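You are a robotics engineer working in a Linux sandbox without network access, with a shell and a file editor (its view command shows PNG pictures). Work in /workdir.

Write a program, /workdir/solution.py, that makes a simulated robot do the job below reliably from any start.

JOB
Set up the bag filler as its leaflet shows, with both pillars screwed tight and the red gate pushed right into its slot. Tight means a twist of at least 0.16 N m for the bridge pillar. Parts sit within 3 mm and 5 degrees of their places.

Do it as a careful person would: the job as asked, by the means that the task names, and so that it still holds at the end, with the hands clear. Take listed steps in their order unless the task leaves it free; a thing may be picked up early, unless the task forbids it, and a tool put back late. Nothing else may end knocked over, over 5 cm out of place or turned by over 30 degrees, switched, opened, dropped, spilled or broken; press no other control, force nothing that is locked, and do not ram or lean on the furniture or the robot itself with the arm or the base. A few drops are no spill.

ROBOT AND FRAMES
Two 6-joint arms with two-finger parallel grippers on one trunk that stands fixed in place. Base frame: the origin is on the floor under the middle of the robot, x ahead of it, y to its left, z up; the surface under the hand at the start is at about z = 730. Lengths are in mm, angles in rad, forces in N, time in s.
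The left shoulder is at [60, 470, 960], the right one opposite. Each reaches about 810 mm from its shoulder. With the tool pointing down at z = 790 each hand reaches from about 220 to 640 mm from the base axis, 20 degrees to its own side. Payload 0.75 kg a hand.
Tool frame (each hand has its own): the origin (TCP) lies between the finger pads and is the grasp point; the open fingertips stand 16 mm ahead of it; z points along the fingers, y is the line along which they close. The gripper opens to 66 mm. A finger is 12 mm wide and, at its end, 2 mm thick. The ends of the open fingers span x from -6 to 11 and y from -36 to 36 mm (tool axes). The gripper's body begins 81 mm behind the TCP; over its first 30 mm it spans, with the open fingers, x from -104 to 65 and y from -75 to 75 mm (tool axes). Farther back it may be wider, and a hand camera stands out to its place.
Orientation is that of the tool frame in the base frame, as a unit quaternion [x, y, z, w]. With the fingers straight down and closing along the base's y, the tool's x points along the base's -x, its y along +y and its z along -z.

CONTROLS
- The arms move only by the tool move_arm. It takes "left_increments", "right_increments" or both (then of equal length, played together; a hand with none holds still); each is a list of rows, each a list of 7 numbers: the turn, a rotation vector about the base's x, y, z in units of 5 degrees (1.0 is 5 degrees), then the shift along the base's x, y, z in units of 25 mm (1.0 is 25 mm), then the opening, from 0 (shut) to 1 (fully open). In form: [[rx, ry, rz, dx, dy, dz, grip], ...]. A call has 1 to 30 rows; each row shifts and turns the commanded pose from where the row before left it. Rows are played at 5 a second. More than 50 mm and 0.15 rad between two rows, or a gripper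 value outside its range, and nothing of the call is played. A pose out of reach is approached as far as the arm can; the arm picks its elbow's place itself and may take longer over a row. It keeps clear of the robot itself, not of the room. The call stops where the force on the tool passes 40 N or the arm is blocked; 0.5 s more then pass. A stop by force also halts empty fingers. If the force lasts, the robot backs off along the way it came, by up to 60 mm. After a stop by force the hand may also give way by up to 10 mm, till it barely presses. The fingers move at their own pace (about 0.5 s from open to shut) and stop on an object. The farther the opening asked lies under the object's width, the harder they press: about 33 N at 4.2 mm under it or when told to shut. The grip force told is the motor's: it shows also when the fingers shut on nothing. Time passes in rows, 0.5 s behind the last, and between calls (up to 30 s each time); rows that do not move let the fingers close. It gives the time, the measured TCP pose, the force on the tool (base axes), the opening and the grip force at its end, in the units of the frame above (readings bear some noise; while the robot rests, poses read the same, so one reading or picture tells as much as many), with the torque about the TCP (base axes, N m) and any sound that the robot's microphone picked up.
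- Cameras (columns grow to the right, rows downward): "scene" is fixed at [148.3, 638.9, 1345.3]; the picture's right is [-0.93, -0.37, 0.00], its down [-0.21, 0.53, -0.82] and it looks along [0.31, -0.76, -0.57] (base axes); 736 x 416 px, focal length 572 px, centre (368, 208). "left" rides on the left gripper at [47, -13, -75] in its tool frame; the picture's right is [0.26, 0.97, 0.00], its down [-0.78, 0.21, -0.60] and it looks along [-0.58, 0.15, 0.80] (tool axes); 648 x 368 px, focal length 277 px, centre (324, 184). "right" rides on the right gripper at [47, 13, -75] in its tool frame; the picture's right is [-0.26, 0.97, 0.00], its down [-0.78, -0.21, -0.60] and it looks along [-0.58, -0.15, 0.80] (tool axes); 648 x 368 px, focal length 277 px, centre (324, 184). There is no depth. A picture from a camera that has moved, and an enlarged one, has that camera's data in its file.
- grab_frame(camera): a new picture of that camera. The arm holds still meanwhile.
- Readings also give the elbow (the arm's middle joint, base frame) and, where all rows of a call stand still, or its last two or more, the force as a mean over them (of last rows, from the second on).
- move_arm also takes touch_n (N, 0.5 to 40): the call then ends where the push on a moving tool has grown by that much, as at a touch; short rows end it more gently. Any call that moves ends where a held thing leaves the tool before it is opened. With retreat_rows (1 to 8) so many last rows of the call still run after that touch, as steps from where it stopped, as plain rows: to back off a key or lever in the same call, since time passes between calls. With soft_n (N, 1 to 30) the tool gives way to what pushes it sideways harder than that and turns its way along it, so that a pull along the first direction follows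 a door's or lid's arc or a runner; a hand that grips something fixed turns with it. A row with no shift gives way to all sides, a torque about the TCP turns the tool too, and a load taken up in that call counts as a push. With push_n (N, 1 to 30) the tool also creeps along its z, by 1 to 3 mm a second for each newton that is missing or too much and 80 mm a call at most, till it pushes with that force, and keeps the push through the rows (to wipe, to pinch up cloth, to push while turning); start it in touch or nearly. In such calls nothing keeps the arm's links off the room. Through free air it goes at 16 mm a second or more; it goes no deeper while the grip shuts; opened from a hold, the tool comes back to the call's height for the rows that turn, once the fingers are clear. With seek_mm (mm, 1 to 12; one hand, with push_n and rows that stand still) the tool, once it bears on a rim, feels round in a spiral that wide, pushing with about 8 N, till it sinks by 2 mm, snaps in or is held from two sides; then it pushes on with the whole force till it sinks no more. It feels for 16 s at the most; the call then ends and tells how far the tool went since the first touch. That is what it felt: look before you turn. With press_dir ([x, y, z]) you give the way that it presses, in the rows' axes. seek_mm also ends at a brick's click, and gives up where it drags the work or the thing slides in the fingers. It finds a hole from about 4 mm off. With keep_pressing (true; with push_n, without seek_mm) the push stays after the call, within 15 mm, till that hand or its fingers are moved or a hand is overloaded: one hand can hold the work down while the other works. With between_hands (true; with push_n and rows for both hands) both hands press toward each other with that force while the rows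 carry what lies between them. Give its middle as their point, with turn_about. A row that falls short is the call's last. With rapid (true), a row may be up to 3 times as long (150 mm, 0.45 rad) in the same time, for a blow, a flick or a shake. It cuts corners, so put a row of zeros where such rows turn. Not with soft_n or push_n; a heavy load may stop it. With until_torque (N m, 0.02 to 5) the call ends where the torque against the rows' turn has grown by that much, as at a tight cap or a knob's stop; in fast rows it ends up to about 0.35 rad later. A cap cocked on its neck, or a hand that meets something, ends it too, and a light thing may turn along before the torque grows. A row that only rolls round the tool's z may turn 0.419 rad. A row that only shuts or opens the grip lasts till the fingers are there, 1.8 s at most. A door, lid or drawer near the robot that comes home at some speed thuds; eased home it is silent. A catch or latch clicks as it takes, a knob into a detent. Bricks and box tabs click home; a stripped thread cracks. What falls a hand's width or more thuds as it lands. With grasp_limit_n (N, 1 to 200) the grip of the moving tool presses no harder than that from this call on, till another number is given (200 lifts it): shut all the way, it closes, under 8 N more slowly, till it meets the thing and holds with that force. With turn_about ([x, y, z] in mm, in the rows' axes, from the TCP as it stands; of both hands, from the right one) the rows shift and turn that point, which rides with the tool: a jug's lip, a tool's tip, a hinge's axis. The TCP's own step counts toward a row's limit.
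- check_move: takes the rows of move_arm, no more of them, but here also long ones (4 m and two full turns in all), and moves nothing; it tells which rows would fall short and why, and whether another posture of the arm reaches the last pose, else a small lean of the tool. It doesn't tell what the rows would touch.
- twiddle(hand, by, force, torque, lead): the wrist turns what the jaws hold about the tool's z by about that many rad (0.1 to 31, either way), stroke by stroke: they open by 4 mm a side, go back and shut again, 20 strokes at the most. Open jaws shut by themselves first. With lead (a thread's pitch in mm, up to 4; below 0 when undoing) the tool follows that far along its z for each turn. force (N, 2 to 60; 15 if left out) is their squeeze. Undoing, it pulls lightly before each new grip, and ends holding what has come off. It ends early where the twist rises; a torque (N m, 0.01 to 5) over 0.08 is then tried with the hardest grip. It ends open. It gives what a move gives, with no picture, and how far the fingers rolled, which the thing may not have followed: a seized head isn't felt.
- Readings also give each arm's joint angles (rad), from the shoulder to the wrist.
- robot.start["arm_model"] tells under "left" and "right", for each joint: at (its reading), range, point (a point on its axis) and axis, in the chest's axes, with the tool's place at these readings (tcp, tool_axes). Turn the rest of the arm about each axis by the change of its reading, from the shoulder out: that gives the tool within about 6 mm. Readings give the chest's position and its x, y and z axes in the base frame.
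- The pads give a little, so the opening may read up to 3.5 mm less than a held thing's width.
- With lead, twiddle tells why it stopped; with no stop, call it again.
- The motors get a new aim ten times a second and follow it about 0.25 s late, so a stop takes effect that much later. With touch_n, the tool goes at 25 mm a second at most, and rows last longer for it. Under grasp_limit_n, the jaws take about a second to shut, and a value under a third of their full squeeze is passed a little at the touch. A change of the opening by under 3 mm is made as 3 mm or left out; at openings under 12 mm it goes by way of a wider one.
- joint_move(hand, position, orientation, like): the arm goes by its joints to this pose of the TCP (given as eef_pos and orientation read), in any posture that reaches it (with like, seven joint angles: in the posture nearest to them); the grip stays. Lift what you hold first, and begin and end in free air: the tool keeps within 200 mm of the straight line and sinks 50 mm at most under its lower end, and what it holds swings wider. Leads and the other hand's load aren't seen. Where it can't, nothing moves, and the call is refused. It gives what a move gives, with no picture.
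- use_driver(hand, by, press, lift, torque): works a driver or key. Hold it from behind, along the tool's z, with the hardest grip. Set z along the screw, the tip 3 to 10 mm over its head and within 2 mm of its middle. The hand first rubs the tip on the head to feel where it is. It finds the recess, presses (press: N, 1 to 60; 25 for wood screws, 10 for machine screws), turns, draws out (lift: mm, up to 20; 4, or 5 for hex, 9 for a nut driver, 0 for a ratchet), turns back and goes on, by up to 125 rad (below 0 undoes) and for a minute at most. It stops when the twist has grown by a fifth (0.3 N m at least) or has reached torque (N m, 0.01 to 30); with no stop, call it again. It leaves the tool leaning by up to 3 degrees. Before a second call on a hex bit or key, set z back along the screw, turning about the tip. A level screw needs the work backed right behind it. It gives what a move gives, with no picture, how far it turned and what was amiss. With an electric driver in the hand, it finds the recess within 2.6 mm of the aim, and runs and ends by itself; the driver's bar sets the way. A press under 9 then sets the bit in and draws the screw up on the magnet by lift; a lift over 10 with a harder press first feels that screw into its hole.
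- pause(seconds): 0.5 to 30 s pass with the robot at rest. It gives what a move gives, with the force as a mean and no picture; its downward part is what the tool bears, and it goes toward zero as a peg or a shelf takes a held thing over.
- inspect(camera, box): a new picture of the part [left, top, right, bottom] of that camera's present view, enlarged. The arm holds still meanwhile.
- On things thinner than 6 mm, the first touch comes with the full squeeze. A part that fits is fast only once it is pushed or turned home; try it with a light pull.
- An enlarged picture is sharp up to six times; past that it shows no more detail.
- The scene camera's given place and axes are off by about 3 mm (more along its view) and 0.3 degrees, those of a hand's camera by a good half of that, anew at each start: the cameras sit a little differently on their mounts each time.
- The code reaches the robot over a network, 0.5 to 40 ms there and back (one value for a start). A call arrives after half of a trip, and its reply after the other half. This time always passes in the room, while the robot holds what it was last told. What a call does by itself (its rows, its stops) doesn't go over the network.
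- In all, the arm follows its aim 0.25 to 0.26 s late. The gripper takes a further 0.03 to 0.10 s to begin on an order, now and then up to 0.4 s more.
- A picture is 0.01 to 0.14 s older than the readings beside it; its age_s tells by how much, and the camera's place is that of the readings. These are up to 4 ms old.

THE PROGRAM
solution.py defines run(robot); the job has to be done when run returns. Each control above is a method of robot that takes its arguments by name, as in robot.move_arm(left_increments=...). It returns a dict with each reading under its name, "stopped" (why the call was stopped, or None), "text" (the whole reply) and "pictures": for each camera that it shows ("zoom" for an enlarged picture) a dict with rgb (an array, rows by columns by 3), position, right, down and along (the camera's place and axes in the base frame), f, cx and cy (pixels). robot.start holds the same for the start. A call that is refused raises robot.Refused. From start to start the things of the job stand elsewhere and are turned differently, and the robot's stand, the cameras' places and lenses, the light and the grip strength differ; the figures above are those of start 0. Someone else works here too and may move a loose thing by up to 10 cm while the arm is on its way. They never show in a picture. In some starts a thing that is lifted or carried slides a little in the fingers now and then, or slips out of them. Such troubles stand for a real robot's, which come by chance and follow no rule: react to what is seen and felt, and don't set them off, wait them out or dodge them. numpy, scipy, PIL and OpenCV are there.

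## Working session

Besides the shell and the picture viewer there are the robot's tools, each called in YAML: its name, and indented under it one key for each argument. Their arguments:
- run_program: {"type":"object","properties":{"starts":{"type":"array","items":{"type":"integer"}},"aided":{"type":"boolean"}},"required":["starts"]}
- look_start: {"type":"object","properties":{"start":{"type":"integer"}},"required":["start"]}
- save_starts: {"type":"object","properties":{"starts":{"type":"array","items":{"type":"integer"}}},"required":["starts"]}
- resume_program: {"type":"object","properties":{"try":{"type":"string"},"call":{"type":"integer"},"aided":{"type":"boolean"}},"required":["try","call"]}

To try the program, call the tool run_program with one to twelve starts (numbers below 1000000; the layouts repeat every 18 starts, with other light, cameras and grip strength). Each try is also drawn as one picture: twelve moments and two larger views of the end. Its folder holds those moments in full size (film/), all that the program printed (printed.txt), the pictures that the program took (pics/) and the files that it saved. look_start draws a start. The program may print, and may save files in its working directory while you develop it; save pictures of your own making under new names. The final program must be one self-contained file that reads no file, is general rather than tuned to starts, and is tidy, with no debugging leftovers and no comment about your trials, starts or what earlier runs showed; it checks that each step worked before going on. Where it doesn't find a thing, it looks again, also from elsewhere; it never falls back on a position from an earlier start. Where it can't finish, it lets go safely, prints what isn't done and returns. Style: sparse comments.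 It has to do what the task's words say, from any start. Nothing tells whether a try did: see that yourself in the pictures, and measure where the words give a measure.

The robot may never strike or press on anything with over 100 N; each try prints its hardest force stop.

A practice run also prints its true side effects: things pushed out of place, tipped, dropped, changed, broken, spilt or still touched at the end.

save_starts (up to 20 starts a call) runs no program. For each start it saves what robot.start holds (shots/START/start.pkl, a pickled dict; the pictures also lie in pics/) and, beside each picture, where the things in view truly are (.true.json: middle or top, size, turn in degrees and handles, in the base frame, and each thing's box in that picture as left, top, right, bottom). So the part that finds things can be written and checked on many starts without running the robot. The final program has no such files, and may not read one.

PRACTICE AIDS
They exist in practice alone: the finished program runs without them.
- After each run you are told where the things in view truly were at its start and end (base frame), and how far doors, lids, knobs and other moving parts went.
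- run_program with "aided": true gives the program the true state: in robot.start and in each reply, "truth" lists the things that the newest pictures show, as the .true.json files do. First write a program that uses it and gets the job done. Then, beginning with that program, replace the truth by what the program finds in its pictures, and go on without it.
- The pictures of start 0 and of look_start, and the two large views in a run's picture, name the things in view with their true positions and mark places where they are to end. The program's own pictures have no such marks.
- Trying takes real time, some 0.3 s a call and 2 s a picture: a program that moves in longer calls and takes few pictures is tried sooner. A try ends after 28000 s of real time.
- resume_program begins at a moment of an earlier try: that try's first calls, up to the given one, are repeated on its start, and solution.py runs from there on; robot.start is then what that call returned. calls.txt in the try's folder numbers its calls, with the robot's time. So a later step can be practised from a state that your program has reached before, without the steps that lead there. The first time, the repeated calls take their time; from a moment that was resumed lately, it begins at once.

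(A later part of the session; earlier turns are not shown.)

```bash
cd /workdir && wc -l vis.py arm.py plan.py job.py mon.py && cat vis.py
```

```text
  472 vis.py
  228 arm.py
  191 plan.py
  349 job.py
   68 mon.py
 1308 total
import cv2
import numpy as np
from scipy.spatial.transform import Rotation

EX, EY, EZ = np.eye(3)


def unit(v):
    return v / (np.linalg.norm(v, axis=-1, keepdims=True) + 1e-12)


def rot(v):
    return cv2.Rodrigues(np.asarray(v, float))[0]


def rotvec(R):
    return Rotation.from_matrix(R).as_rotvec()


def pose(p=(0, 0, 0), R=None):
    T = np.eye(4)
    T[:3, 3] = p
    if R is not None:
        T[:3, :3] = R
    return T


def flat(x, y, z, yaw=0.0):
    return pose((x, y, z), rot(EZ * yaw))


def inv(T):
    return pose(-T[:3, :3].T @ T[:3, 3], T[:3, :3].T)


def apply(T, P):
    return np.asarray(P) @ T[:3, :3].T + T[:3, 3]


def nudge(T, d):
    """T shifted by d[:3] and turned by d[3:] about its own origin, in the outer axes."""
    return pose(T[:3, 3] + d[:3], rot(d[3:]) @ T[:3, :3])


def gap(A, B):
    """The nudge that takes B to A."""
    return np.r_[A[:3, 3] - B[:3, 3], rotvec(A[:3, :3] @ B[:3, :3].T)]


def yaw_of(T):
    return np.arctan2(T[1, 0], T[0, 0])


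BLUE, RED, YELLOW, WOOD, GREY, METAL, WHITE = range(7)
# Each colour is told from its surroundings by one mix of red, green and blue.
MIX = np.array([[-1, 0, 1], [1, -1, 0], [.5, .5, -1], [1, 0, -1], [-1, 0, 1], [.6, .6, .6], [.6, .6, .6]], float)


class Box:
    def __init__(self, colour, lo, hi, round_by=0.0, lower_edges=True):
        self.colour, self.round, self.lower_edges = colour, round_by, lower_edges
        self.lo, self.hi = np.array(lo, float), np.array(hi, float)

    def edges(self, eye, step):
        lo, hi = self.lo + self.round, self.hi - self.round
        out = []
        for a in range(3):
            b, c = (a + 1) % 3, (a + 2) % 3
            n = int(np.clip((hi[a] - lo[a]) / step, 2, 60))
            along = lo[a] + (hi[a] - lo[a]) * (np.arange(n) + .7) / (n + .4)
            for sb in (-1, 1):
                for sc in (-1, 1):
                    if not self.lower_edges and ((b == 2 and sb < 0) or (c == 2 and sc < 0)):
                        continue
                    P = np.zeros((n, 3))
                    P[:, a], P[:, b], P[:, c] = along, (hi if sb > 0 else lo)[b], (hi if sc > 0 else lo)[c]
                    facing = int(sb * (eye[b] - P[0, b]) > self.round) + int(sc * (eye[c] - P[0, c]) > self.round)
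                    if facing == 0 or (facing == 2 and self.round > .6):
                        continue
                    T = np.tile(np.eye(3)[a], (n, 1))
                    corner = sb * np.eye(3)[b] + sc * np.eye(3)[c]
                    N = unit(np.cross(T[0], P[0] - eye))
                    N = N * np.sign(N @ corner + 1e-9)
                    P += self.round * (N if facing == 1 else corner * .7)
                    out.append((P, T, np.tile(N, (n, 1)), np.full(n, facing == 1)))
        return out

    def hides(self, P, eye, shrink):
        d = eye - P
        d = np.where(np.abs(d) < 1e-9, 1e-9, d)
        shrink = shrink + (self.round * .45 if shrink > 0 else 0)
        t1, t2 = (self.lo + shrink - P) / d, (self.hi - shrink - P) / d
        return np.maximum(np.minimum(t1, t2).max(1), 0) < np.minimum(np.maximum(t1, t2).min(1), 1)

    def distance(self, P):
        d = np.maximum(self.lo - P, P - self.hi)
        return np.linalg.norm(np.maximum(d, 0), axis=1) + np.minimum(d.max(1), 0)


class Lathe:
    """A turned solid: (radius, height) pairs from the bottom up, and further circles on its top."""

    def __init__(self, colour, profile, at=(0, 0), circles=(), smooth=(), solid=True):
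        self.colour, self.profile, self.circles = colour, np.array(profile, float).reshape(-1, 2), circles
        self.at, self.smooth, self.solid = np.array([at[0], at[1], 0.0]), smooth, solid

    def edges(self, eye, step):
        eye = eye - self.at
        out = []

        def ring(r, z):
            n = int(np.clip(2 * np.pi * r / step, 12, 90))
            a = np.arange(n) * 2 * np.pi / n
            U = np.c_[np.cos(a), np.sin(a), 0 * a]
            return U, U * r + EZ * z, np.cross(EZ, U)

        for r, z in self.circles:
            U, P, T = ring(r, z)
            out.append((P + self.at, T, U, np.zeros(len(P), bool)))
        if not len(self.profile):
            return out
        d = np.diff(self.profile, axis=0)
        normals = np.vstack([[0, -1], unit(np.c_[d[:, 1], -d[:, 0]]), [0, 1]])
        for i, (r, z) in enumerate(self.profile):
            U, P, T = ring(r, z)
            n0, n1 = (U * n[0] + EZ * n[1] for n in normals[i:i + 2])
            facing = sum((((eye - P) * n).sum(1) > 0).astype(int) for n in (n0, n1))
            keep = facing == 1 if i in self.smooth else facing > 0
            out.append((P[keep] + self.at, T[keep], (n0 + n1)[keep], facing[keep] == 1))
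        for (r0, z0), (r1, z1), (nr, nz) in zip(self.profile, self.profile[1:], normals[1:]):
            c = (r0 * nr - (eye[2] - z0) * nz) / (nr * np.hypot(*eye[:2]) + 1e-9) if nr > .2 else 2
            n = int(np.hypot(r1 - r0, z1 - z0) / step + .5)
            if abs(c) < .98 and n:
                for a in np.arctan2(eye[1], eye[0]) + np.array([-1, 1]) * np.arccos(c):
                    u = np.array([np.cos(a), np.sin(a), 0])
                    A, B = u * r0 + EZ * z0, u * r1 + EZ * z1
                    P = A + np.outer((np.arange(n) + .5) / n, B - A)
                    out.append((P + self.at, np.tile(unit(B - A), (n, 1)), np.tile(u * nr + EZ * nz, (n, 1)), np.ones(n, bool)))
        return out

    def hides(self, P, eye, shrink):
        hit = np.zeros(len(P), bool)
        if not self.solid:
            return hit
        P, d = P - self.at, eye - P
        dz = np.where(np.abs(d[:, 2]) < 1e-9, 1e-9, d[:, 2])
        for (r0, z0), (r1, z1) in zip(self.profile, self.profile[1:]):
            if z1 - z0 < 1:
                continue
            k = (r1 - r0) / (z1 - z0)
            ta, tb = (z0 + shrink - P[:, 2]) / dz, (z1 - shrink - P[:, 2]) / dz
            lo, hi = np.maximum(np.minimum(ta, tb), 0), np.minimum(np.maximum(ta, tb), 1)
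            r, dr = r0 - shrink + k * (P[:, 2] - z0), k * dz
            a = (d[:, :2] ** 2).sum(1) - dr ** 2
            b = (P[:, :2] * d[:, :2]).sum(1) - r * dr
            c = (P[:, :2] ** 2).sum(1) - r ** 2
            for t in (lo, hi, np.clip(-b / np.where(np.abs(a) < 1e-9, 1e-9, a), lo, hi)):
                hit |= (lo < hi) & (a * t * t + 2 * b * t + c < 0)
        return hit

    def distance(self, P):
        if not len(self.profile):
            return np.full(len(P), 1e3)
        r, z = np.hypot(*(P - self.at)[:, :2].T), P[:, 2]
        best = np.full(len(P), 1e3)
        for (r0, z0), (r1, z1) in zip(self.profile, self.profile[1:]):
            if z1 > z0:
                side = (r - np.interp(z, (z0, z1), (r0, r1))) * (z1 - z0) / np.hypot(r1 - r0, z1 - z0)
                d = np.c_[side, np.maximum(z0 - z, z - z1)]
                best = np.minimum(best, np.linalg.norm(np.maximum(d, 0), axis=1) + np.minimum(d.max(1), 0))
        return best


class Thing:
    def __init__(self, name, shape, T=None):
        self.name, self.shape, self.T = name, shape, T
        self.round = isinstance(shape[0], Lathe)

    def distance(self, P):
        P = apply(inv(self.T), P)
        return np.min([solid.distance(P) for solid in self.shape], axis=0)


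class Picture:
    def __init__(self, data):
        self.rgb = np.asarray(data["rgb"]).astype(np.float32)
        self.f, self.centre = float(data["f"]), np.array([data["cx"], data["cy"]], float) - .5
        axes = np.array([data["right"], data["down"], data["along"]], float).T
        self.told = pose(data["position"], Rotation.from_matrix(axes).as_matrix())
        self.size = np.array(self.rgb.shape[1::-1])
        self.soft = cv2.GaussianBlur(self.rgb, (0, 0), .7)
        self.blocked = np.zeros(self.rgb.shape[:2], np.uint8)

    def project(self, C):
        return C[..., :2] / np.maximum(C[..., 2:], 1e-3) * self.f + self.centre

    def sample(self, image, uv):
        uv = uv.astype(np.float32)
        return cv2.remap(image, uv[..., 0], uv[..., 1], cv2.INTER_LINEAR, borderMode=cv2.BORDER_REPLICATE)


def outline(pic, cam, thing, others, spacing=5.0):
    """Points on those edges of a thing that the picture should show."""
    rel = inv(cam) @ thing.T
    eye = inv(rel)[:3, 3]
    parts = []
    for k, solid in enumerate(thing.shape):
        if solid.colour is None:
            continue
        middle = (solid.lo + solid.hi) / 2 if isinstance(solid, Box) else solid.at + EZ * 20
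        step = max(spacing * np.linalg.norm(eye - middle) / pic.f, .6)
        parts += [(*e, np.full(len(e[0]), solid.colour), np.full(len(e[0]), k)) for e in solid.edges(eye, step)]
    P, T, N, rim, colour, index = (np.concatenate(x) for x in zip(*parts))
    C = apply(rel, P)
    uv = pic.project(C)
    keep = (C[:, 2] > 15) & (uv > 3).all(1) & (uv < pic.size - 4).all(1)
    keep[keep] = pic.blocked[uv[keep, 1].astype(int), uv[keep, 0].astype(int)] == 0
    for other in [thing] + [o for o in others if o is not thing and o.T is not None]:
        to = inv(other.T) @ thing.T
        for solid in other.shape:
            if keep.any():
                keep[keep] = ~solid.hides(apply(to, P[keep]), apply(to, eye), .3)
    P, T, N, rim, colour, index, C, uv = (x[keep] for x in (P, T, N, rim, colour, index, C, uv))
    t = unit(pic.project(C + .1 * T @ rel[:3, :3].T) - uv)
    n = np.c_[t[:, 1], -t[:, 0]]
    n *= np.where(((pic.project(C + .1 * N @ rel[:3, :3].T) - uv) * n).sum(1) < 0, -1, 1)[:, None]
    return dict(P=P, uv=uv, n=n, rim=rim, colour=colour, index=index)


def edge_strength(pic, E, offsets):
    """How much of an edge lies at each offset along each point's normal."""
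    n = E["n"][:, None]
    t = n[..., ::-1] * [1, -1]
    at = E["uv"][:, None] + n * offsets[None, :, None]
    slope = sum(pic.sample(pic.soft, at + t * k - n * .75) - pic.sample(pic.soft, at + t * k + n * .75) for k in (-1.3, 0, 1.3)) / 3
    own = (slope * MIX[E["colour"]][:, None]).sum(2)
    any_edge = np.linalg.norm(slope, axis=2) * .6
    coloured = (E["colour"] < METAL)[:, None]
    return np.where(coloured & E["rim"][:, None], np.maximum(own, 0), any_edge)


def find_edges(pic, E, reach):
    """The offset of the likeliest edge from each point, and a weight for it."""
    if not len(E["uv"]):
        return np.zeros(0), np.zeros(0)
    step = .5 if reach < 7 else 1.0
    offsets = np.arange(-reach, reach + .01, step)
    S = edge_strength(pic, E, offsets)
    peak = np.zeros(S.shape, bool)
    peak[:, 1:-1] = (S[:, 1:-1] >= S[:, :-2]) & (S[:, 1:-1] > S[:, 2:])
    score = np.where(peak, S / (S + 12), 0) * np.exp(-(offsets / reach) ** 2)
    k = np.clip(score.argmax(1), 1, len(offsets) - 2)
    i = np.arange(len(k))
    a, b, c = S[i, k - 1], S[i, k], S[i, k + 1]
    shift = offsets[k] + step * np.clip(.5 * (a - c) / np.minimum(a - 2 * b + c, -1e-6), -.5, .5)
    return shift, np.where(peak[i, k] & (b > 2.5), b * b / (b * b + 50), 0)


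def pixel_slopes(pic, cam, W, n, about):
    """How far world points move along their normals in the picture per nudge about a point."""
    C = apply(inv(cam), W)
    g = np.c_[n, -(n * C[:, :2]).sum(1) / C[:, 2]] * (pic.f / C[:, 2:]) @ cam[:3, :3].T
    return np.c_[g, np.cross(W - about, g)]


BOARD_TOP, BASE_TOP, STUD_TOP, STUD_Y = 739.0, 16.0, 28.0, 68.0
SHAPES = dict(
    board=[Box(GREY, (-159.5, -269.5, -1), (159.5, 269.5, 0)), Box(WOOD, (80, 135, 0), (120, 235, 16)),
           Box(WOOD, (60, -220, 0), (120, -160, 20)),
           Box(WOOD, (-100, 40, 0), (-50, 50, 18), 1), Box(WOOD, (-100, -50, 0), (-50, -40, 18), 1),
           Box(WOOD, (-79, 203, 0), (-71, 253, 12), 1), Box(WOOD, (-34, 203, 0), (-26, 253, 12), 1)],
    base=[Box(BLUE, (-49.8, -94.8, 2.2), (49.8, 94.8, 16.2), 3), Lathe(BLUE, [(31, 16), (31, 23)], circles=[(27.6, 23)])]
    + [Lathe(METAL, [(4, 16), (4, 27), (3.1, 28)], at=(0, y), smooth=(1, 2)) for y in (-STUD_Y, STUD_Y)],
    pillar=[Lathe(METAL, [(12, 0), (12, 47), (12.1, 48), (12.1, 82)], smooth=(2,)),
            Lathe(METAL, [(6, 82), (6, 95.8), (4.5, 99)], smooth=(1,))],
    cup=[Lathe(METAL, [(25.5, 0), (25.4, 38)], circles=[(23.4, 38)])],
    bridge=[Box(BLUE, (-15, -83, 16), (15, 83, 31)), Box(BLUE, (-23, -23, 16.2), (23, 23, 38)),
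            Box(BLUE, (-33, -23, 16.2), (-22, 23, 20.7)), Lathe(BLUE, [], circles=[(15.5, 38)])]
    + [Lathe(BLUE, [], at=(0, y), circles=[(6.3, 31)]) for y in (-STUD_Y, STUD_Y)] + [Lathe(None, [(15, 0), (15, 16)])],
    gate=[Box(RED, (-29.5, -17, 0), (36.4, 17, 3)), Box(RED, (-37.4, -12, 0), (-29.4, 12, 24), 2.1)],
    hopper=[Lathe(WHITE, [(18, 12), (18, 20), (42, 52), (42, 70)], circles=[(39.1, 70)], smooth=(1, 2)),
            Lathe(None, [(15, 0), (15, 12)])],
    cover=[Lathe(YELLOW, [(43, 7), (43, 10)]), Lathe(YELLOW, [(10.8, 10), (11.7, 23), (11.5, 27), (9.9, 30)], smooth=(1, 2)),
           Lathe(None, [(38, 0), (38, 7)])])

# One finger as two convex pieces, in tool axes, with y counted outward from its pad.
FINGER = [np.array([(x, y, z) for x, z, ys in piece for y in ys], float) for piece in (
    [(10.5, 14, (0, 2.5)), (-1.5, 14, (0, 2.5)), (22, -44, (3.5, 20)), (-28, -44, (3.5, 20))],
    [(21, -42, (4, 21)), (29, -49, (4, 23)), (30, -56, (4, 25)), (27, -63, (4, 26)), (22, -66, (4, 27)),
     (-28, -44, (4, 21)), (-33, -62, (4, 26))])]


def mask_fingers(pic, mount, width):
    for side in (-1, 1):
        for piece in FINGER:
            P = (piece + EY * width / 2) * [1, side, 1]
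            hull = cv2.convexHull(pic.project(apply(inv(mount), P)).clip(-2e4, 2e4).astype(np.int32))
            cv2.fillConvexPoly(pic.blocked, hull, 1)
    grow = int(pic.f / 277 * 7) * 2 + 1
    pic.blocked = cv2.dilate(pic.blocked, np.ones((grow, grow), np.uint8))


def solve_robust(J, shift, weight, prior, pull, scale):
    x = np.zeros(J.shape[1])
    for _ in range(4):
        w = weight / (1 + ((shift - J @ x) / scale) ** 2) ** 2
        H = J.T @ (J * w[:, None])
        x = np.linalg.solve(H + prior, J.T @ (w * shift) + prior @ pull)
    return x, H


def slide_to_fit(pic, cam, things, others, reach):
    """Turns the camera so that the coloured outlines fall on the picture's edges."""
    Es = [outline(pic, cam, t, others, 9) for t in things]
    E = {k: np.concatenate([e[k] for e in Es]) for k in Es[0]}
    E = {k: v[E["rim"] & (E["colour"] < METAL)] for k, v in E.items()}
    if len(E["uv"]) < 15:
        return cam
    span = int(reach * 1.5) + 12
    S = edge_strength(pic, E, np.arange(-span, span + 1.0))
    S = cv2.GaussianBlur((S / (S + 15)).astype(np.float32), (9, 1), 1.5)
    grid = np.arange(-reach, reach + 1, 2.0)
    moves = np.array([(u, v, a) for u in grid for v in grid for a in np.linspace(-1, 1, 9) * reach / 600])
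    arm = E["uv"] - pic.centre
    ray = np.c_[arm / pic.f, np.ones(len(arm))]
    J = pixel_slopes(pic, np.eye(4), ray, E["n"], np.zeros(3))[:, 3:]
    turns = np.c_[-moves[:, 1] / pic.f, moves[:, 0] / pic.f, moves[:, 2]]
    k = np.clip(np.rint(J @ turns.T).astype(int) + span, 0, 2 * span)
    score = S[np.arange(len(S))[:, None], k].mean(0) * (1 - .1 * (moves[:, :2] ** 2).sum(1) / reach ** 2)
    return cam @ pose(R=rot(-turns[score.argmax()]))


def fit_camera(pics, cam, things, others, reaches, sigma, guess=None):
    """The camera's pose from things of known place, with the share of their edges that was found."""
    prior = np.diag(1 / np.repeat(sigma, 3) ** 2)
    guess = cam if guess is None else guess
    H, share, count = np.zeros((6, 6)), 0.0, 0
    for reach in reaches:
        rows = []
        for pic in pics:
            for thing in things:
                E = outline(pic, cam, thing, others)
                rows.append((-pixel_slopes(pic, cam, apply(thing.T, E["P"]), E["n"], cam[:3, 3]), *find_edges(pic, E, reach)))
        J, shift, weight = (np.concatenate(x) for x in zip(*rows))
        if len(shift) < 10:
            break
        x, H = solve_robust(J, shift, weight * .3, prior, gap(guess, cam), reach / 3)
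        cam = nudge(cam, x)
        good = (np.abs(shift - J @ x) < 1.2) & (weight > .2)
        share, count = good.mean(), good.sum()
    return cam, H, share, count


SCATTER = np.random.default_rng(0).normal(size=(6000, 6))


def hunt(views, thing, others, spread, about, span=45):
    """Tries many nudges of a thing at once and keeps the one that puts most of its outline on edges."""
    T, rows = thing.T @ pose(about), []
    for pic, cam in views:
        E = outline(pic, cam, thing, others)
        if len(E["uv"]):
            rows.append((pixel_slopes(pic, cam, apply(thing.T, E["P"]), E["n"], T[:3, 3]),
                         edge_strength(pic, E, np.arange(-span, span + .1, .5))))
    if not rows:
        return
    J, S = (np.concatenate(x)[::sum(len(r[0]) for r in rows) // 300 + 1] for x in zip(*rows))
    S = np.pad(S * S / (S * S + 100), ((0, 0), (1, 1))).astype(np.float32)
    moves = np.vstack([np.zeros(6), SCATTER * spread])
    for blur, shrink in ((4, .3), (2, .1), (1, 0)):
        k = np.clip(np.rint(2 * (J @ moves.T + span) + 1).astype(int), 0, S.shape[1] - 1)
        score = np.take_along_axis(cv2.GaussianBlur(S, (17, 1), blur), k, 1).mean(0)
        best = moves[np.argsort(score * (.004 * ((moves / spread) ** 2).sum(1) - 1))[:25]]
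        moves = np.vstack([best, (best[:, None] + SCATTER[:150] * spread * shrink).reshape(-1, 6)])
    thing.T = nudge(T, best[0]) @ pose(-about)


def fit_thing(views, thing, others, spread, about=(0, 0, 0)):
    """Moves a thing onto its edges in (picture, camera pose) views; gives the share and count of those found."""
    spread, about = np.array(spread, float), np.array(about, float)
    guess = thing.T @ pose(about)
    hunt(views, thing, others, spread, about)
    if spread.max() > 3:
        hunt(views, thing, others, spread / 3, about)
    for reach in (4, 2.5, 2):
        T, rows = thing.T @ pose(about), []
        for pic, cam in views:
            E = outline(pic, cam, thing, others, 4)
            rows.append((pixel_slopes(pic, cam, apply(thing.T, E["P"]), E["n"], T[:3, 3]), *find_edges(pic, E, reach)))
        J, shift, weight = (np.concatenate(x) for x in zip(*rows))
        if len(shift) < 6:
            return 0.0, 0
        x, _ = solve_robust(J, shift, weight * .3, np.diag(spread ** -2), gap(guess, T), reach / 3)
        thing.T = nudge(T, x) @ pose(-about)
    good = (np.abs(shift - J @ x) < 1.2) & (weight > .2)
    return good.mean(), good.sum()


# The lines of a finger's silhouette, in the same terms, with the number of points to take on each.
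FINGER_LINES = [((-13.8, 3.53, -20.3), (-1, -.04, 15.08), 14), ((-1, -.04, 15.08), (8.7, .09, 15.33), 4),
                ((9.04, 3.07, 13.35), (15.5, 16.5, -18.24), 12)]


def fit_mount(pic, mount, width):
    """Where the camera truly sits on the hand, from the dark outline of the fingers."""
    ends = [(np.array(a), np.array(b), (k + 1) / (n + 1)) for a, b, n in FINGER_LINES for k in range(n)]
    P = np.array([(a + (b - a) * t + EY * width / 2) * [1, side, 1] for side in (-1, 1) for a, b, t in ends])
    T = np.array([(b - a) * [1, side, 1] for side in (-1, 1) for a, b, t in ends])
    sides = np.repeat([-1, 1], len(ends))[:, None]
    grey, told = pic.soft.mean(2), mount
    prior = np.diag(1 / np.repeat([1.7, .003], 3) ** 2)
    for reach in (14, 9, 5, 3, 2):
        uv = pic.project(apply(inv(mount), P))
        n = unit(pic.project(apply(inv(mount), P + T * .01)) - uv)[:, ::-1] * [1, -1] * sides
        offsets = np.arange(-reach, reach + .01, .25)
        out, near, inner = (pic.sample(grey, uv[:, None] + n[:, None] * (offsets + k)[:, None]) for k in (.75, -.75, -2.5))
        S = (out - near) * (inner < 120)
        x, _ = solve_robust(-pixel_slopes(pic, mount, P, n, mount[:3, 3]), offsets[S.argmax(1)], (S.max(1) > 10) * 2.0,
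                            prior, gap(told, mount), reach / 3)
        mount = nudge(mount, x)
    return mount if np.mean((np.abs(offsets[S.argmax(1)]) < 1) & (S.max(1) > 10)) > .6 else None


TINTS = {BLUE: (-1, 0, 1), RED: (1, -1, 0), YELLOW: (0, 1, -1)}
# The height within each thing at which its footprint is the easiest to spot from above.
LEVELS = dict(base=12, pillar=81, cup=37, bridge=25, gate=1.5, hopper=69, cover=8.5)


def likely_places(views, thing, floor, others, count, step=2.0):
    """Matches a thing's footprint against the pictures, warped to a view from above."""
    level, colour = LEVELS[thing.name], thing.shape[0].colour
    X, Y = np.meshgrid(np.arange(140, 720, step), np.arange(-540, 440, step))
    W = np.dstack([X, Y, np.full(X.shape, floor + level)])

    def streaks(image):
        g = np.dstack([cv2.Sobel(image, cv2.CV_32F, *d) / 8 for d in ((1, 0), (0, 1))]) @ np.array([1, 1j])
        return g * g / (np.abs(g) ** 2 + 9)

    total, cover = np.zeros(X.shape, complex), np.full(X.shape, .3)
    for pic, cam in views:
        C = apply(inv(cam), W)
        uv = pic.project(C)
        seen = (C[..., 2] > 20) & (uv > 3).all(2) & (uv < pic.size - 4).all(2) & (pic.sample(pic.blocked, uv) == 0)
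        rgb = pic.sample(pic.soft, uv)
        total += seen * (np.clip(rgb @ TINTS[colour] / (rgb.mean(2) + 20), 0, 1) if colour in TINTS else streaks(rgb.mean(2)))
        cover += seen
    taken = np.zeros(X.shape, bool)
    for other in others:
        if other.T is not None and other.name in LEVELS and other is not thing:
            at = np.dstack([X, Y, np.full(X.shape, other.T[2, 3] + LEVELS[other.name])])
            taken |= other.distance(at.reshape(-1, 3)).reshape(X.shape) < 4
    image = total / cover * ~taken
    span = np.arange(-120, 121, step) if not thing.round else np.arange(-60, 61, step)
    patch = np.dstack([*np.meshgrid(span, span), np.full((len(span),) * 2, level)])
    yaws = [0.0] if thing.round else np.radians(np.arange(-90, 90, 7.5))
    scores = []
    for yaw in yaws:
        d = Thing("", thing.shape, flat(0, 0, 0, yaw)).distance(patch.reshape(-1, 3)).reshape(patch.shape[:2])
        if colour in TINTS:
            inside, around = d <= 0, (d > 4) & (d < 14)
            kernel = inside / inside.sum() - .7 * around / around.sum()
        else:
            kernel = np.conj(streaks(cv2.GaussianBlur((d <= 0) * np.float32(20), (0, 0), .7)))
        scores.append(cv2.filter2D(image.real, -1, kernel.real + 0.0, borderType=cv2.BORDER_CONSTANT)
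                      - cv2.filter2D(image.imag, -1, kernel.imag + 0.0, borderType=cv2.BORDER_CONSTANT))
    best, turn = np.where(taken, -1, np.max(scores, axis=0)), np.argmax(scores, axis=0)
    places = []
    for _ in range(count):
        k = np.unravel_index(best.argmax(), best.shape)
        places += [flat(X[k], Y[k], floor, yaws[turn[k]] + half) for half in ([0] if thing.round else [0, np.pi])]
        best[np.hypot(X - X[k], Y - Y[k]) < 25] = -1
    return places
```

```bash
cd /workdir && cat arm.py plan.py
```

```text
from vis import *
from scipy.linalg import block_diag

DOWN = np.diag([-1.0, 1.0, -1.0])
FULL_OPEN, REACH = 66.0, 592.0
RIPPLE = np.repeat([.25, .0012], 3)


def aim(azimuth, tilt, roll=0.0):
    """Fingers leaning out from straight down toward an azimuth; the camera rides on the low side."""
    return rot(EZ * azimuth) @ rot(-EY * tilt) @ DOWN @ rot(EZ * roll)


def between(A, B, mm=20.0, rad=.1, about=(0, 0, 0)):
    """Poses from A (left out) to B, along which the given point of the tool goes straight."""
    A, B = A @ pose(about), B @ pose(about)
    d = gap(B, A)
    n = int(max(np.linalg.norm(d[:3]) / mm, np.linalg.norm(d[3:]) / rad)) + 1
    return [nudge(A, d * (k + 1) / n) @ pose(-np.asarray(about, float)) for k in range(n)]


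class Trouble(Exception):
    pass


class Arm:
    """One arm, steered by the pose its hand truly has, which its own camera teaches it."""

    def __init__(self, robot, side):
        self.robot, self.side = robot, side
        self.sign = 1 if side == "left" else -1
        start, model = robot.start, robot.start["arm_model"][side]
        points = np.array(model["point"])
        self.shoulder = points[1] + start["chest position"]
        self.upper, self.fore = np.linalg.norm(points[3] - points[1]), np.linalg.norm(points[5] - points[3])
        self.hand = np.linalg.norm(model["tcp"] - points[5])
        self.crook = np.arcsin(np.hypot(*(points[3] - points[1])[:2]) / self.upper) * np.sign(
            (points[3] - points[1])[:2] @ (points[5] - points[1])[:2]) - model["at"][1]
        self.mirror = np.array([-self.sign, 1, 1, -self.sign, 1, -self.sign])
        self.limits = np.array(model["range"])[[0, 1, 3, 4, 5, 6]]
        self.read(start)
        self.mount = inv(self.told) @ Picture(start["pictures"][side]).told
        self.calibrated = False
        self.bias, self.way = np.zeros(6), np.zeros(6)
        self.order = self.forward(self.q + self.friction(self.q)[0])
        self.grip = self.width / FULL_OPEN
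        self.sights, self.trend, self.ripples, self.epoch = [], None, None, 0
        self.offset = np.zeros(6)
        self.held = self.hold = self.first_hold = None

    def chain(self, q):
        R0 = rot(EZ * q[0])
        R1 = R0 @ rot(EY * (q[1] + q[2]))
        R2 = R1 @ rot(EZ * q[3])
        R = R2 @ rot(EY * q[4]) @ rot(EZ * q[5])
        elbow = self.shoulder + R0 @ rot(EY * (q[1] + self.crook))[:, 2] * self.upper
        wrist = elbow + R1[:, 2] * self.fore
        axes = np.array([EZ, R0[:, 1], R0[:, 1], R1[:, 2], R2[:, 1], R[:, 2]])
        return pose(wrist + R[:, 2] * self.hand, R), axes, np.array([self.shoulder] * 2 + [elbow] + [wrist] * 3)

    def forward(self, q):
        return self.chain(q)[0]

    def jacobian(self, q):
        T, axes, points = self.chain(q)
        return np.vstack([np.cross(axes, T[:3, 3] - points).T, axes.T])

    def joints(self, T, reach=605.0):
        """Joint angles with the elbow up and the wrist bent down, or None."""
        w = T[:3, 3] - T[:3, 2] * self.hand - self.shoulder
        d = np.linalg.norm(w)
        if not 200 < d < reach:
            return None
        lift = np.arctan2(np.hypot(*w[:2]), w[2]) - np.arccos((self.upper ** 2 + d * d - self.fore ** 2) / (2 * self.upper * d))
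        bend = np.pi - np.arccos((self.upper ** 2 + self.fore ** 2 - d * d) / (2 * self.upper * self.fore))
        waist = np.arctan2(w[1], w[0])
        M = (rot(EZ * waist) @ rot(EY * (lift + bend))).T @ T[:3, :3]
        return np.array([waist, lift - self.crook, bend + self.crook,
                         np.arctan2(M[1, 2], M[0, 2]), np.arccos(np.clip(M[2, 2], -1, 1)), np.arctan2(M[2, 1], -M[2, 0])])

    def friction(self, q):
        """By how much each joint hangs behind its order, and the dead band around that."""
        out = self.upper * np.sin(q[1] + self.crook) + self.fore * np.sin(q[1] + q[2])
        return np.array([0, -.041 * out, -7, 0, 0, 0]) / 1e3, np.array([1.8, .029 * out, 6.5, 2.8, 2.8, 2.5]) / 1e3

    def read(self, reply):
        self.told = pose(reply[self.side + "_eef_pos"], Rotation.from_quat(reply[self.side + "_orientation"]).as_matrix())
        q = self.joints(self.told)
        self.q = np.array(reply[self.side + "_joint angles"])[[0, 1, 3, 4, 5, 6]] * self.mirror if q is None else q
        self.width, self.squeeze = reply[self.side + "_grip_width"], reply[self.side + "_gripper_force"]
        self.force, self.moment = np.array(reply[self.side + "_force"]), np.array(reply[self.side + "_moment"])

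    def traits(self, q):
        T, J = self.forward(q), self.jacobian(q)
        own = np.kron(np.eye(2), T[:3, :3])
        swivel = np.r_[np.cross(EZ, T[:3, 3] - EX * 450), EZ]
        return np.c_[J * .02, own * [1, 1, 1, .03, .03, .03], np.diag([6, 6, 3, .003, .003, .003]), swivel * .015,
                     (J * J[2] / 500)[:, 1:5] * .01]

    def nearness(self, q, epoch):
        qs, epochs = (np.array([s[k] for s in self.sights]) for k in ("q", "epoch"))
        return np.exp(-(((qs - q) / [.3, .3, .4, .6, .6, 1]) ** 2).sum(1) / 2) * (1 + 2 * (epochs == epoch))

    def learn(self, true, information):
        """Takes in the pose that the hand was seen to have."""
        noise = np.linalg.inv(information + np.diag([1e-3] * 3 + [10.0] * 3)) + np.diag([.12] * 3 + [.0006] * 3) ** 2
        sight = dict(q=self.q, epoch=self.epoch, traits=self.traits(self.q), error=gap(true, self.told), noise=noise)
        self.sights = self.sights[:4] + self.sights[4:][-55:] + [sight]
        F = np.vstack([s["traits"] for s in self.sights])
        K = F @ F.T + np.kron([self.nearness(s["q"], s["epoch"]) for s in self.sights], np.diag(RIPPLE ** 2))
        weights = np.linalg.solve(K + block_diag(*(s["noise"] for s in self.sights)), np.concatenate([s["error"] for s in self.sights]))
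        self.trend, self.ripples = F.T @ weights, weights.reshape(-1, 6) * RIPPLE ** 2
        self.offset = np.mean([s["error"] for s in self.sights], axis=0)

    def error(self, q):
        """How far the hand truly is from where these joint angles put it."""
        return self.traits(q) @ self.trend + self.nearness(q, self.epoch) @ self.ripples if self.sights else np.zeros(6)

    @property
    def pose(self):
        return nudge(self.told, self.error(self.q))

    def joints_for(self, T):
        q = self.joints(T, 604) if self.joints(T, 604) is not None else self.q
        for _ in range(2):
            q = self.joints(nudge(T, -self.error(q)), 604)
            if q is None:
                raise Trouble("a pose is out of the %s arm's reach" % self.side)
        return q

    def play(self, orders, grips=None, **options):
        """Sends the arm through these ordered poses."""
        grips = [self.grip] * len(orders) if grips is None else grips
        rows, last = [], self.order
        for T, grip in zip(orders, grips):
            for step in between(last, T, 48, .145):
                d = gap(step, last)
                rows.append((step, [*(d[3:] / np.radians(5)), *(d[:3] / 25), grip]))
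                last = step
        for k in range(0, len(rows), 30):
            part = rows[k:k + 30]
            reply = self.robot.move_arm(**{self.side + "_increments": [[float(v) for v in r[1]] for r in part]}, **options)
            self.read(reply)
            self.order, self.grip = part[-1][0], part[-1][1][6]
            if reply["stopped"]:
                self.order, self.way = self.told, np.zeros(6)
                break
        return reply

    def order_for(self, q, way):
        hang, band = self.friction(q)
        return self.forward(q + hang + self.bias + way * band)

    def trace(self, qs, start=None):
        """Orders that lead each joint along its angles, with the dead band taken up ahead of it."""
        last = self.q if start is None else start
        orders = []
        for q in qs:
            way = np.clip(self.way + (q - last) / .001, -1, 1)
            if not orders and np.abs(way - self.way)[1:3].max() > .7:
                orders.append(self.order_for(last, way * .8))
            orders.append(self.order_for(q, way))
            self.way, last = way, q
        return orders

    def follow(self, path, free=True, **options):
        return self.run([self.joints_for(T) for T in path], free, **options)

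    def run(self, qs, free=True, **options):
        before = self.q
        reply = self.play(self.trace(qs), **options)
        if free and not reply["stopped"]:
            moved = (np.abs(self.q - before) > .003) & (np.abs(self.way) > .9)
            self.bias += np.where(moved, .5 * np.clip(qs[-1] - self.q, -.02, .02), 0)
        return reply

    def settle(self, T, point=(0, 0, 0), mm=.6, rad=.008, care=(1, 1, 1), tries=10):
        """Small corrections till the given point of the tool is at its place; gives the miss."""
        for k in range(tries + 1):
            miss = gap(T @ pose(point), self.pose @ pose(point))
            if k == tries or (np.linalg.norm(miss[:3] * care) < mm and np.linalg.norm(miss[3:]) < rad):
                return miss
            J = self.jacobian(self.q)
            J[:3] += np.cross(J[3:].T, self.told[:3, :3] @ point).T
            scale = np.r_[care, 70, 70, 70.0]
            A = J * scale[:, None]
            dq = np.linalg.solve(A.T @ A + np.diag([150, 250, 150, 25, 25, 10.0]) ** 2, A.T @ (miss * scale))
            want = self.joints_for(T) - self.q
            dq = np.where(np.abs(want).max() > .012, want, dq)
            before, ordered = self.q, self.joints(self.order)
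            hang, band = self.friction(self.q)
            way = np.clip(dq / .0007, -1, 1)
            edge = self.q + hang + self.bias + np.sign(dq) * band * .9
            slack = np.maximum((edge - ordered) * np.sign(dq), 0) * (np.abs(way) > .99)
            self.play([self.forward(ordered + dq + np.sign(dq) * slack)])
            self.way = np.where(np.abs(way) > .99, way, self.way)
            moved = (self.q - before) * np.sign(dq) > .002
            self.bias += np.where(moved, .4 * (self.joints(self.order) - self.q - hang - self.bias - np.sign(dq) * band), 0)

    def relax(self):
        """Takes the strain out of the joints without moving them."""
        self.way = np.zeros(6)
        self.play([self.order_for(self.q, self.way)])

    def go(self, T, mm=20.0, rad=.1):
        return self.follow(between(self.pose, T, mm, rad))

    def set_grip(self, width, **options):
        self.epoch += 1
        return self.play([self.order], [float(np.clip(width / FULL_OPEN, 0, 1))], **options)

    def sync(self):
        """Makes the robot's ordered pose known again. In free air only."""
        quat = Rotation.from_matrix(self.order[:3, :3]).as_quat()
        like = np.insert(self.q * self.mirror, 2, 0)
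        self.read(self.robot.joint_move(hand=self.side, position=self.order[:3, 3].tolist(), orientation=quat.tolist(), like=like.tolist()))
        self.bias = np.zeros(6)

    def picture(self, box=None):
        data = (self.robot.grab_frame(camera=self.side)["pictures"][self.side] if box is None
                else self.robot.inspect(camera=self.side, box=box)["pictures"]["zoom"])
        pic = Picture(data)
        if not self.calibrated:
            mount = fit_mount(pic, self.mount, self.width)
            if mount is not None:
                self.mount, self.calibrated = mount, True
        mask_fingers(pic, self.mount, self.width)
        return pic
from arm import *
from collections import namedtuple
from functools import lru_cache

PAD = np.array([2.0, 0.0, 8.0])
LIFT = 45.0
Grip = namedtuple("Grip", "point heading width opening")
Stage = namedtuple("Stage", "cost arm grip tool pick place")
GRIPS = dict(pillar=[Grip((0, 0, 62), 0, 24, 44)],
             cup=[Grip((0, 0, 28), 0, 51, 66)] + [Grip((0, side * 24.4, 31), 0, 2, 16) for side in (-1, 1)],
             bridge=[Grip((0, 0, 34), side * np.pi / 2, 46, 64) for side in (-1, 1)],
             gate=[Grip((-33.4, 0, 16), 0, 24, 42)],
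             hopper=[Grip((0, side * 40.5, 62), 0, 3, 20) for side in (-1, 1)], cover=[Grip((0, 0, 22.5), 0, 23, 44)])
HAND = [Box(None, (-33, -76, -108), (33, 76, -79)), Box(None, (33, -28, -100), (66, 28, -70)),
        Box(None, (-112, -28, -150), (-33, 28, -92)), Box(None, (-42, -35, -235), (42, 35, -108))]


def grid(lo, hi, step):
    axes = [np.linspace(a, b, int((b - a) / step) + 2) for a, b in zip(lo, hi)]
    return np.stack(np.meshgrid(*axes), -1).reshape(-1, len(axes))


@lru_cache(None)
def hand_points(opening):
    points = [P[box.distance(P) > -.1] for box, step in zip(HAND, (11, 11, 16, 24)) for P in [grid(box.lo, box.hi, step)]]
    for z in np.r_[np.arange(-80, -10, 10), np.arange(-14, 17, 6)]:
        lo = np.interp(z, (-62, -44, 0, 16), (-33, -28, -7, -6)), 0
        hi = np.interp(z, (-52, -44, 16), (31, 23, 11)), np.interp(z, (-66, -44, -18, 16), (27, 22, 17, 3))
        P = np.insert(grid(lo, hi, 12), 2, z, axis=1) + EY * opening / 2
        points += [P, P * [1, -1, 1]]
    return np.vstack(points)


@lru_cache(None)
def part_points(name):
    P = grid((-46, -86, 0), (46, 86, 100), 5)
    return P[np.abs(Thing(name, SHAPES[name], np.eye(4)).distance(P)) < 1.8][::2]


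def clearance(P, things):
    P = P[P[:, 2] < BOARD_TOP + 290]
    best = 50.0
    for thing in things:
        near = P if thing.name not in LEVELS else P[np.linalg.norm(P - thing.T[:3, 3] - EZ * 35, axis=1) < 125 + best]
        if len(near):
            best = min(best, thing.distance(near).min())
    return best


def tool_on(grip, tilt):
    """The tool's pose in the frame of the part that it grips."""
    return pose(grip.point, aim(grip.heading, tilt)) @ pose(-PAD)


def raised(T, by):
    return pose(EZ * by) @ T


def strain(arm, T):
    """How awkward a pose, and the way straight up from it, is for an arm; inf if out of reach."""
    T = nudge(T, -arm.offset)
    stretch = np.linalg.norm(raised(T, LIFT)[:3, 3] - T[:3, 2] * arm.hand - arm.shoulder)
    q = arm.joints(T) if stretch < REACH else None
    if q is None or q[4] < .4 or (q < arm.limits[:, 0] + .2).any() or (q > arm.limits[:, 1] - .2).any():
        return np.inf
    return (max(stretch - 570, 0) / 25) ** 2 + .5 * q[3] ** 2 + .15 * q[5] ** 2


def crowding(T, opening, things):
    room = min(clearance(apply(raised(T, by), hand_points(opening)), things) for by in (0, LIFT * .6))
    return (max(11 - room, 0) / 5) ** 2 if room > 3.5 else np.inf


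def best_turn(arm, T, thing, grip, tool, things, bound):
    """The easiest way for an arm to be at a part; round ones can be taken from any side."""
    options = [T @ flat(0, 0, 0, a) for a in (np.radians(np.arange(0, 360, 12)) if thing.round else [0])]
    best = bound, None
    for cost, k in sorted((strain(arm, option @ tool), k) for k, option in enumerate(options)):
        if cost >= best[0]:
            break
        cost += crowding(options[k] @ tool, grip.opening, things)
        if cost < best[0]:
            best = cost, options[k]
    return best


def plan_stage(arms, thing, start, end, things, bound=14.0):
    """The best arm and grip to carry a part from one pose to another without letting go."""
    best = Stage(bound, *[None] * 5)
    for tilt in np.radians(np.arange(0, 43, 6)):
        lean = (tilt / .42) ** 2
        for arm in arms:
            for grip in GRIPS[thing.name]:
                tool = tool_on(grip, tilt)
                first, place = best_turn(arm, end, thing, grip, tool, things, best.cost - lean)
                if place is not None:
                    second, pick = best_turn(arm, start, thing, grip, tool, things, best.cost - lean - first)
                    if pick is not None:
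                        best = Stage(lean + first + second, arm, grip, tool, pick, place)
    return best if best.arm else None


def free_spots(thing, board, things):
    """Poses in which a part can be set down on the board."""
    if thing.name == "bridge":
        return [board.T @ flat(-75, 0, 2)]
    if thing.name == "hopper":
        return [board.T @ flat(90, -190, 8)]
    outline_ = part_points(thing.name)[::3] * [1, 1, 0] + EZ * 19
    spots = [board.T @ flat(x, y, 0) for x, y in grid((-115, -225), (115, 225), 20)]
    return [T for T in spots if clearance(apply(T, outline_), things) > 18.5]


def plan_move(arms, thing, end, board, things):
    """One stage, or two with the part set down between them."""
    direct = plan_stage(arms, thing, thing.T, end, things)
    best = (direct.cost, [direct]) if direct else (24.0, None)
    if best[0] > 3.5:
        spots = sorted(free_spots(thing, board, things),
                       key=lambda T: max(np.linalg.norm((T[:3, 3] - arm.shoulder)[:2]) for arm in arms))
        tried = []
        for spot in spots:
            if len(tried) < 8 and all(np.linalg.norm(spot[:3, 3] - other) > 35 for other in tried):
                tried.append(spot[:3, 3])
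                second = plan_stage(arms, thing, spot, end, things, best[0] - 3)
                first = second and plan_stage(arms, thing, thing.T, spot, things, best[0] - 3 - second.cost)
                if first:
                    best = first.cost + second.cost + 3, [first, second]
    return best


def plan_strokes(arms, seat, things):
    """The arm, the lean and the range of headings with which to screw a pillar down."""
    grip, best = GRIPS["pillar"][0], (np.inf,)
    for tilt in np.radians(np.arange(0, 43, 4)):
        tool = tool_on(grip, tilt)
        for arm in arms:
            outward = np.arctan2(*(seat[:3, 3] - arm.shoulder)[1::-1]) - yaw_of(seat)
            headings = outward + np.radians(np.arange(85, -86, -10))
            poses = [seat @ flat(0, 0, 0, a) @ tool for a in headings]
            if (tilt / .3) ** 2 >= best[0]:
                continue
            costs = [strain(arm, T) for T in poses]
            costs = [c + crowding(T, 40, things) if c < np.inf else c for c, T in zip(costs, poses)]
            for i in range(len(poses)):
                for j in range(i + 4, len(poses)):
                    sweep = headings[i] - headings[j]
                    cost = (tilt / .3) ** 2 + max(costs[i:j + 1]) + 4 / sweep + sweep * np.sin(tilt)
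                    if cost < best[0]:
                        best = cost, arm, tool, headings[i], sweep
    if len(best) == 1:
        raise Trouble("no arm can turn the pillar")
    return best[1:]


def in_reach(arm, T, reach=REACH - 6):
    """The pose, drawn in toward the shoulder if it has to be."""
    w = T[:3, 3] - arm.offset[:3] - rot(-arm.offset[3:]) @ T[:3, 2] * arm.hand - arm.shoulder
    spare = np.sqrt(max(reach ** 2 - w[2] ** 2, 1)) / np.hypot(*w[:2]) - 1
    return pose(w * [1, 1, 0] * min(spare, 0)) @ T


def plan_route(arm, goal, things):
    """Joint angles up, across and down to a pose, as low as leaves room."""
    start = arm.pose
    points = hand_points(int(arm.width))
    if arm.held:
        points = np.vstack([points, apply(arm.hold, part_points(arm.held.name))])
    ends = [(T[:3, 3], clearance(apply(T, points), things)) for T in (start, goal)]
    best = -np.inf, None
    for z in min(start[2, 3], goal[2, 3]) + np.arange(0, 300, 25):
        corners = [start] + [in_reach(arm, raised(T, z - T[2, 3])) if z > T[2, 3] + 1 else T for T in (start, goal)] + [goal]
        qs, poses = [], []
        for k, (A, B) in enumerate(zip(corners, corners[1:])):
            if k == 1:
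                qa, qb = arm.joints_for(A), arm.joints_for(B)
                n = int(max(np.linalg.norm(A[:3, 3] - B[:3, 3]) / 22, np.abs(qb - qa).max() / .11)) + 1
                leg = [qa + (qb - qa) * (1 - np.cos(np.pi * (i + 1) / (n + 1))) / (1 - np.cos(np.pi * n / (n + 1))) for i in range(n)]
            else:
                leg = [arm.joints_for(T) for T in between(A, B, 16)] if A is not B else []
            qs += leg
        poses = [nudge(arm.forward(q), arm.error(q)) for q in qs]
        spare = min(clearance(apply(T, points), things)
                    - min(18, *(room - 2 + .1 * np.linalg.norm(T[:3, 3] - at) for at, room in ends)) for T in poses)
        if spare > best[0] + .5:
            best = spare, qs
        if spare >= 0:
            break
    if best[0] < -10:
        raise Trouble("the %s arm has no free way" % arm.side)
    return best[1]
```

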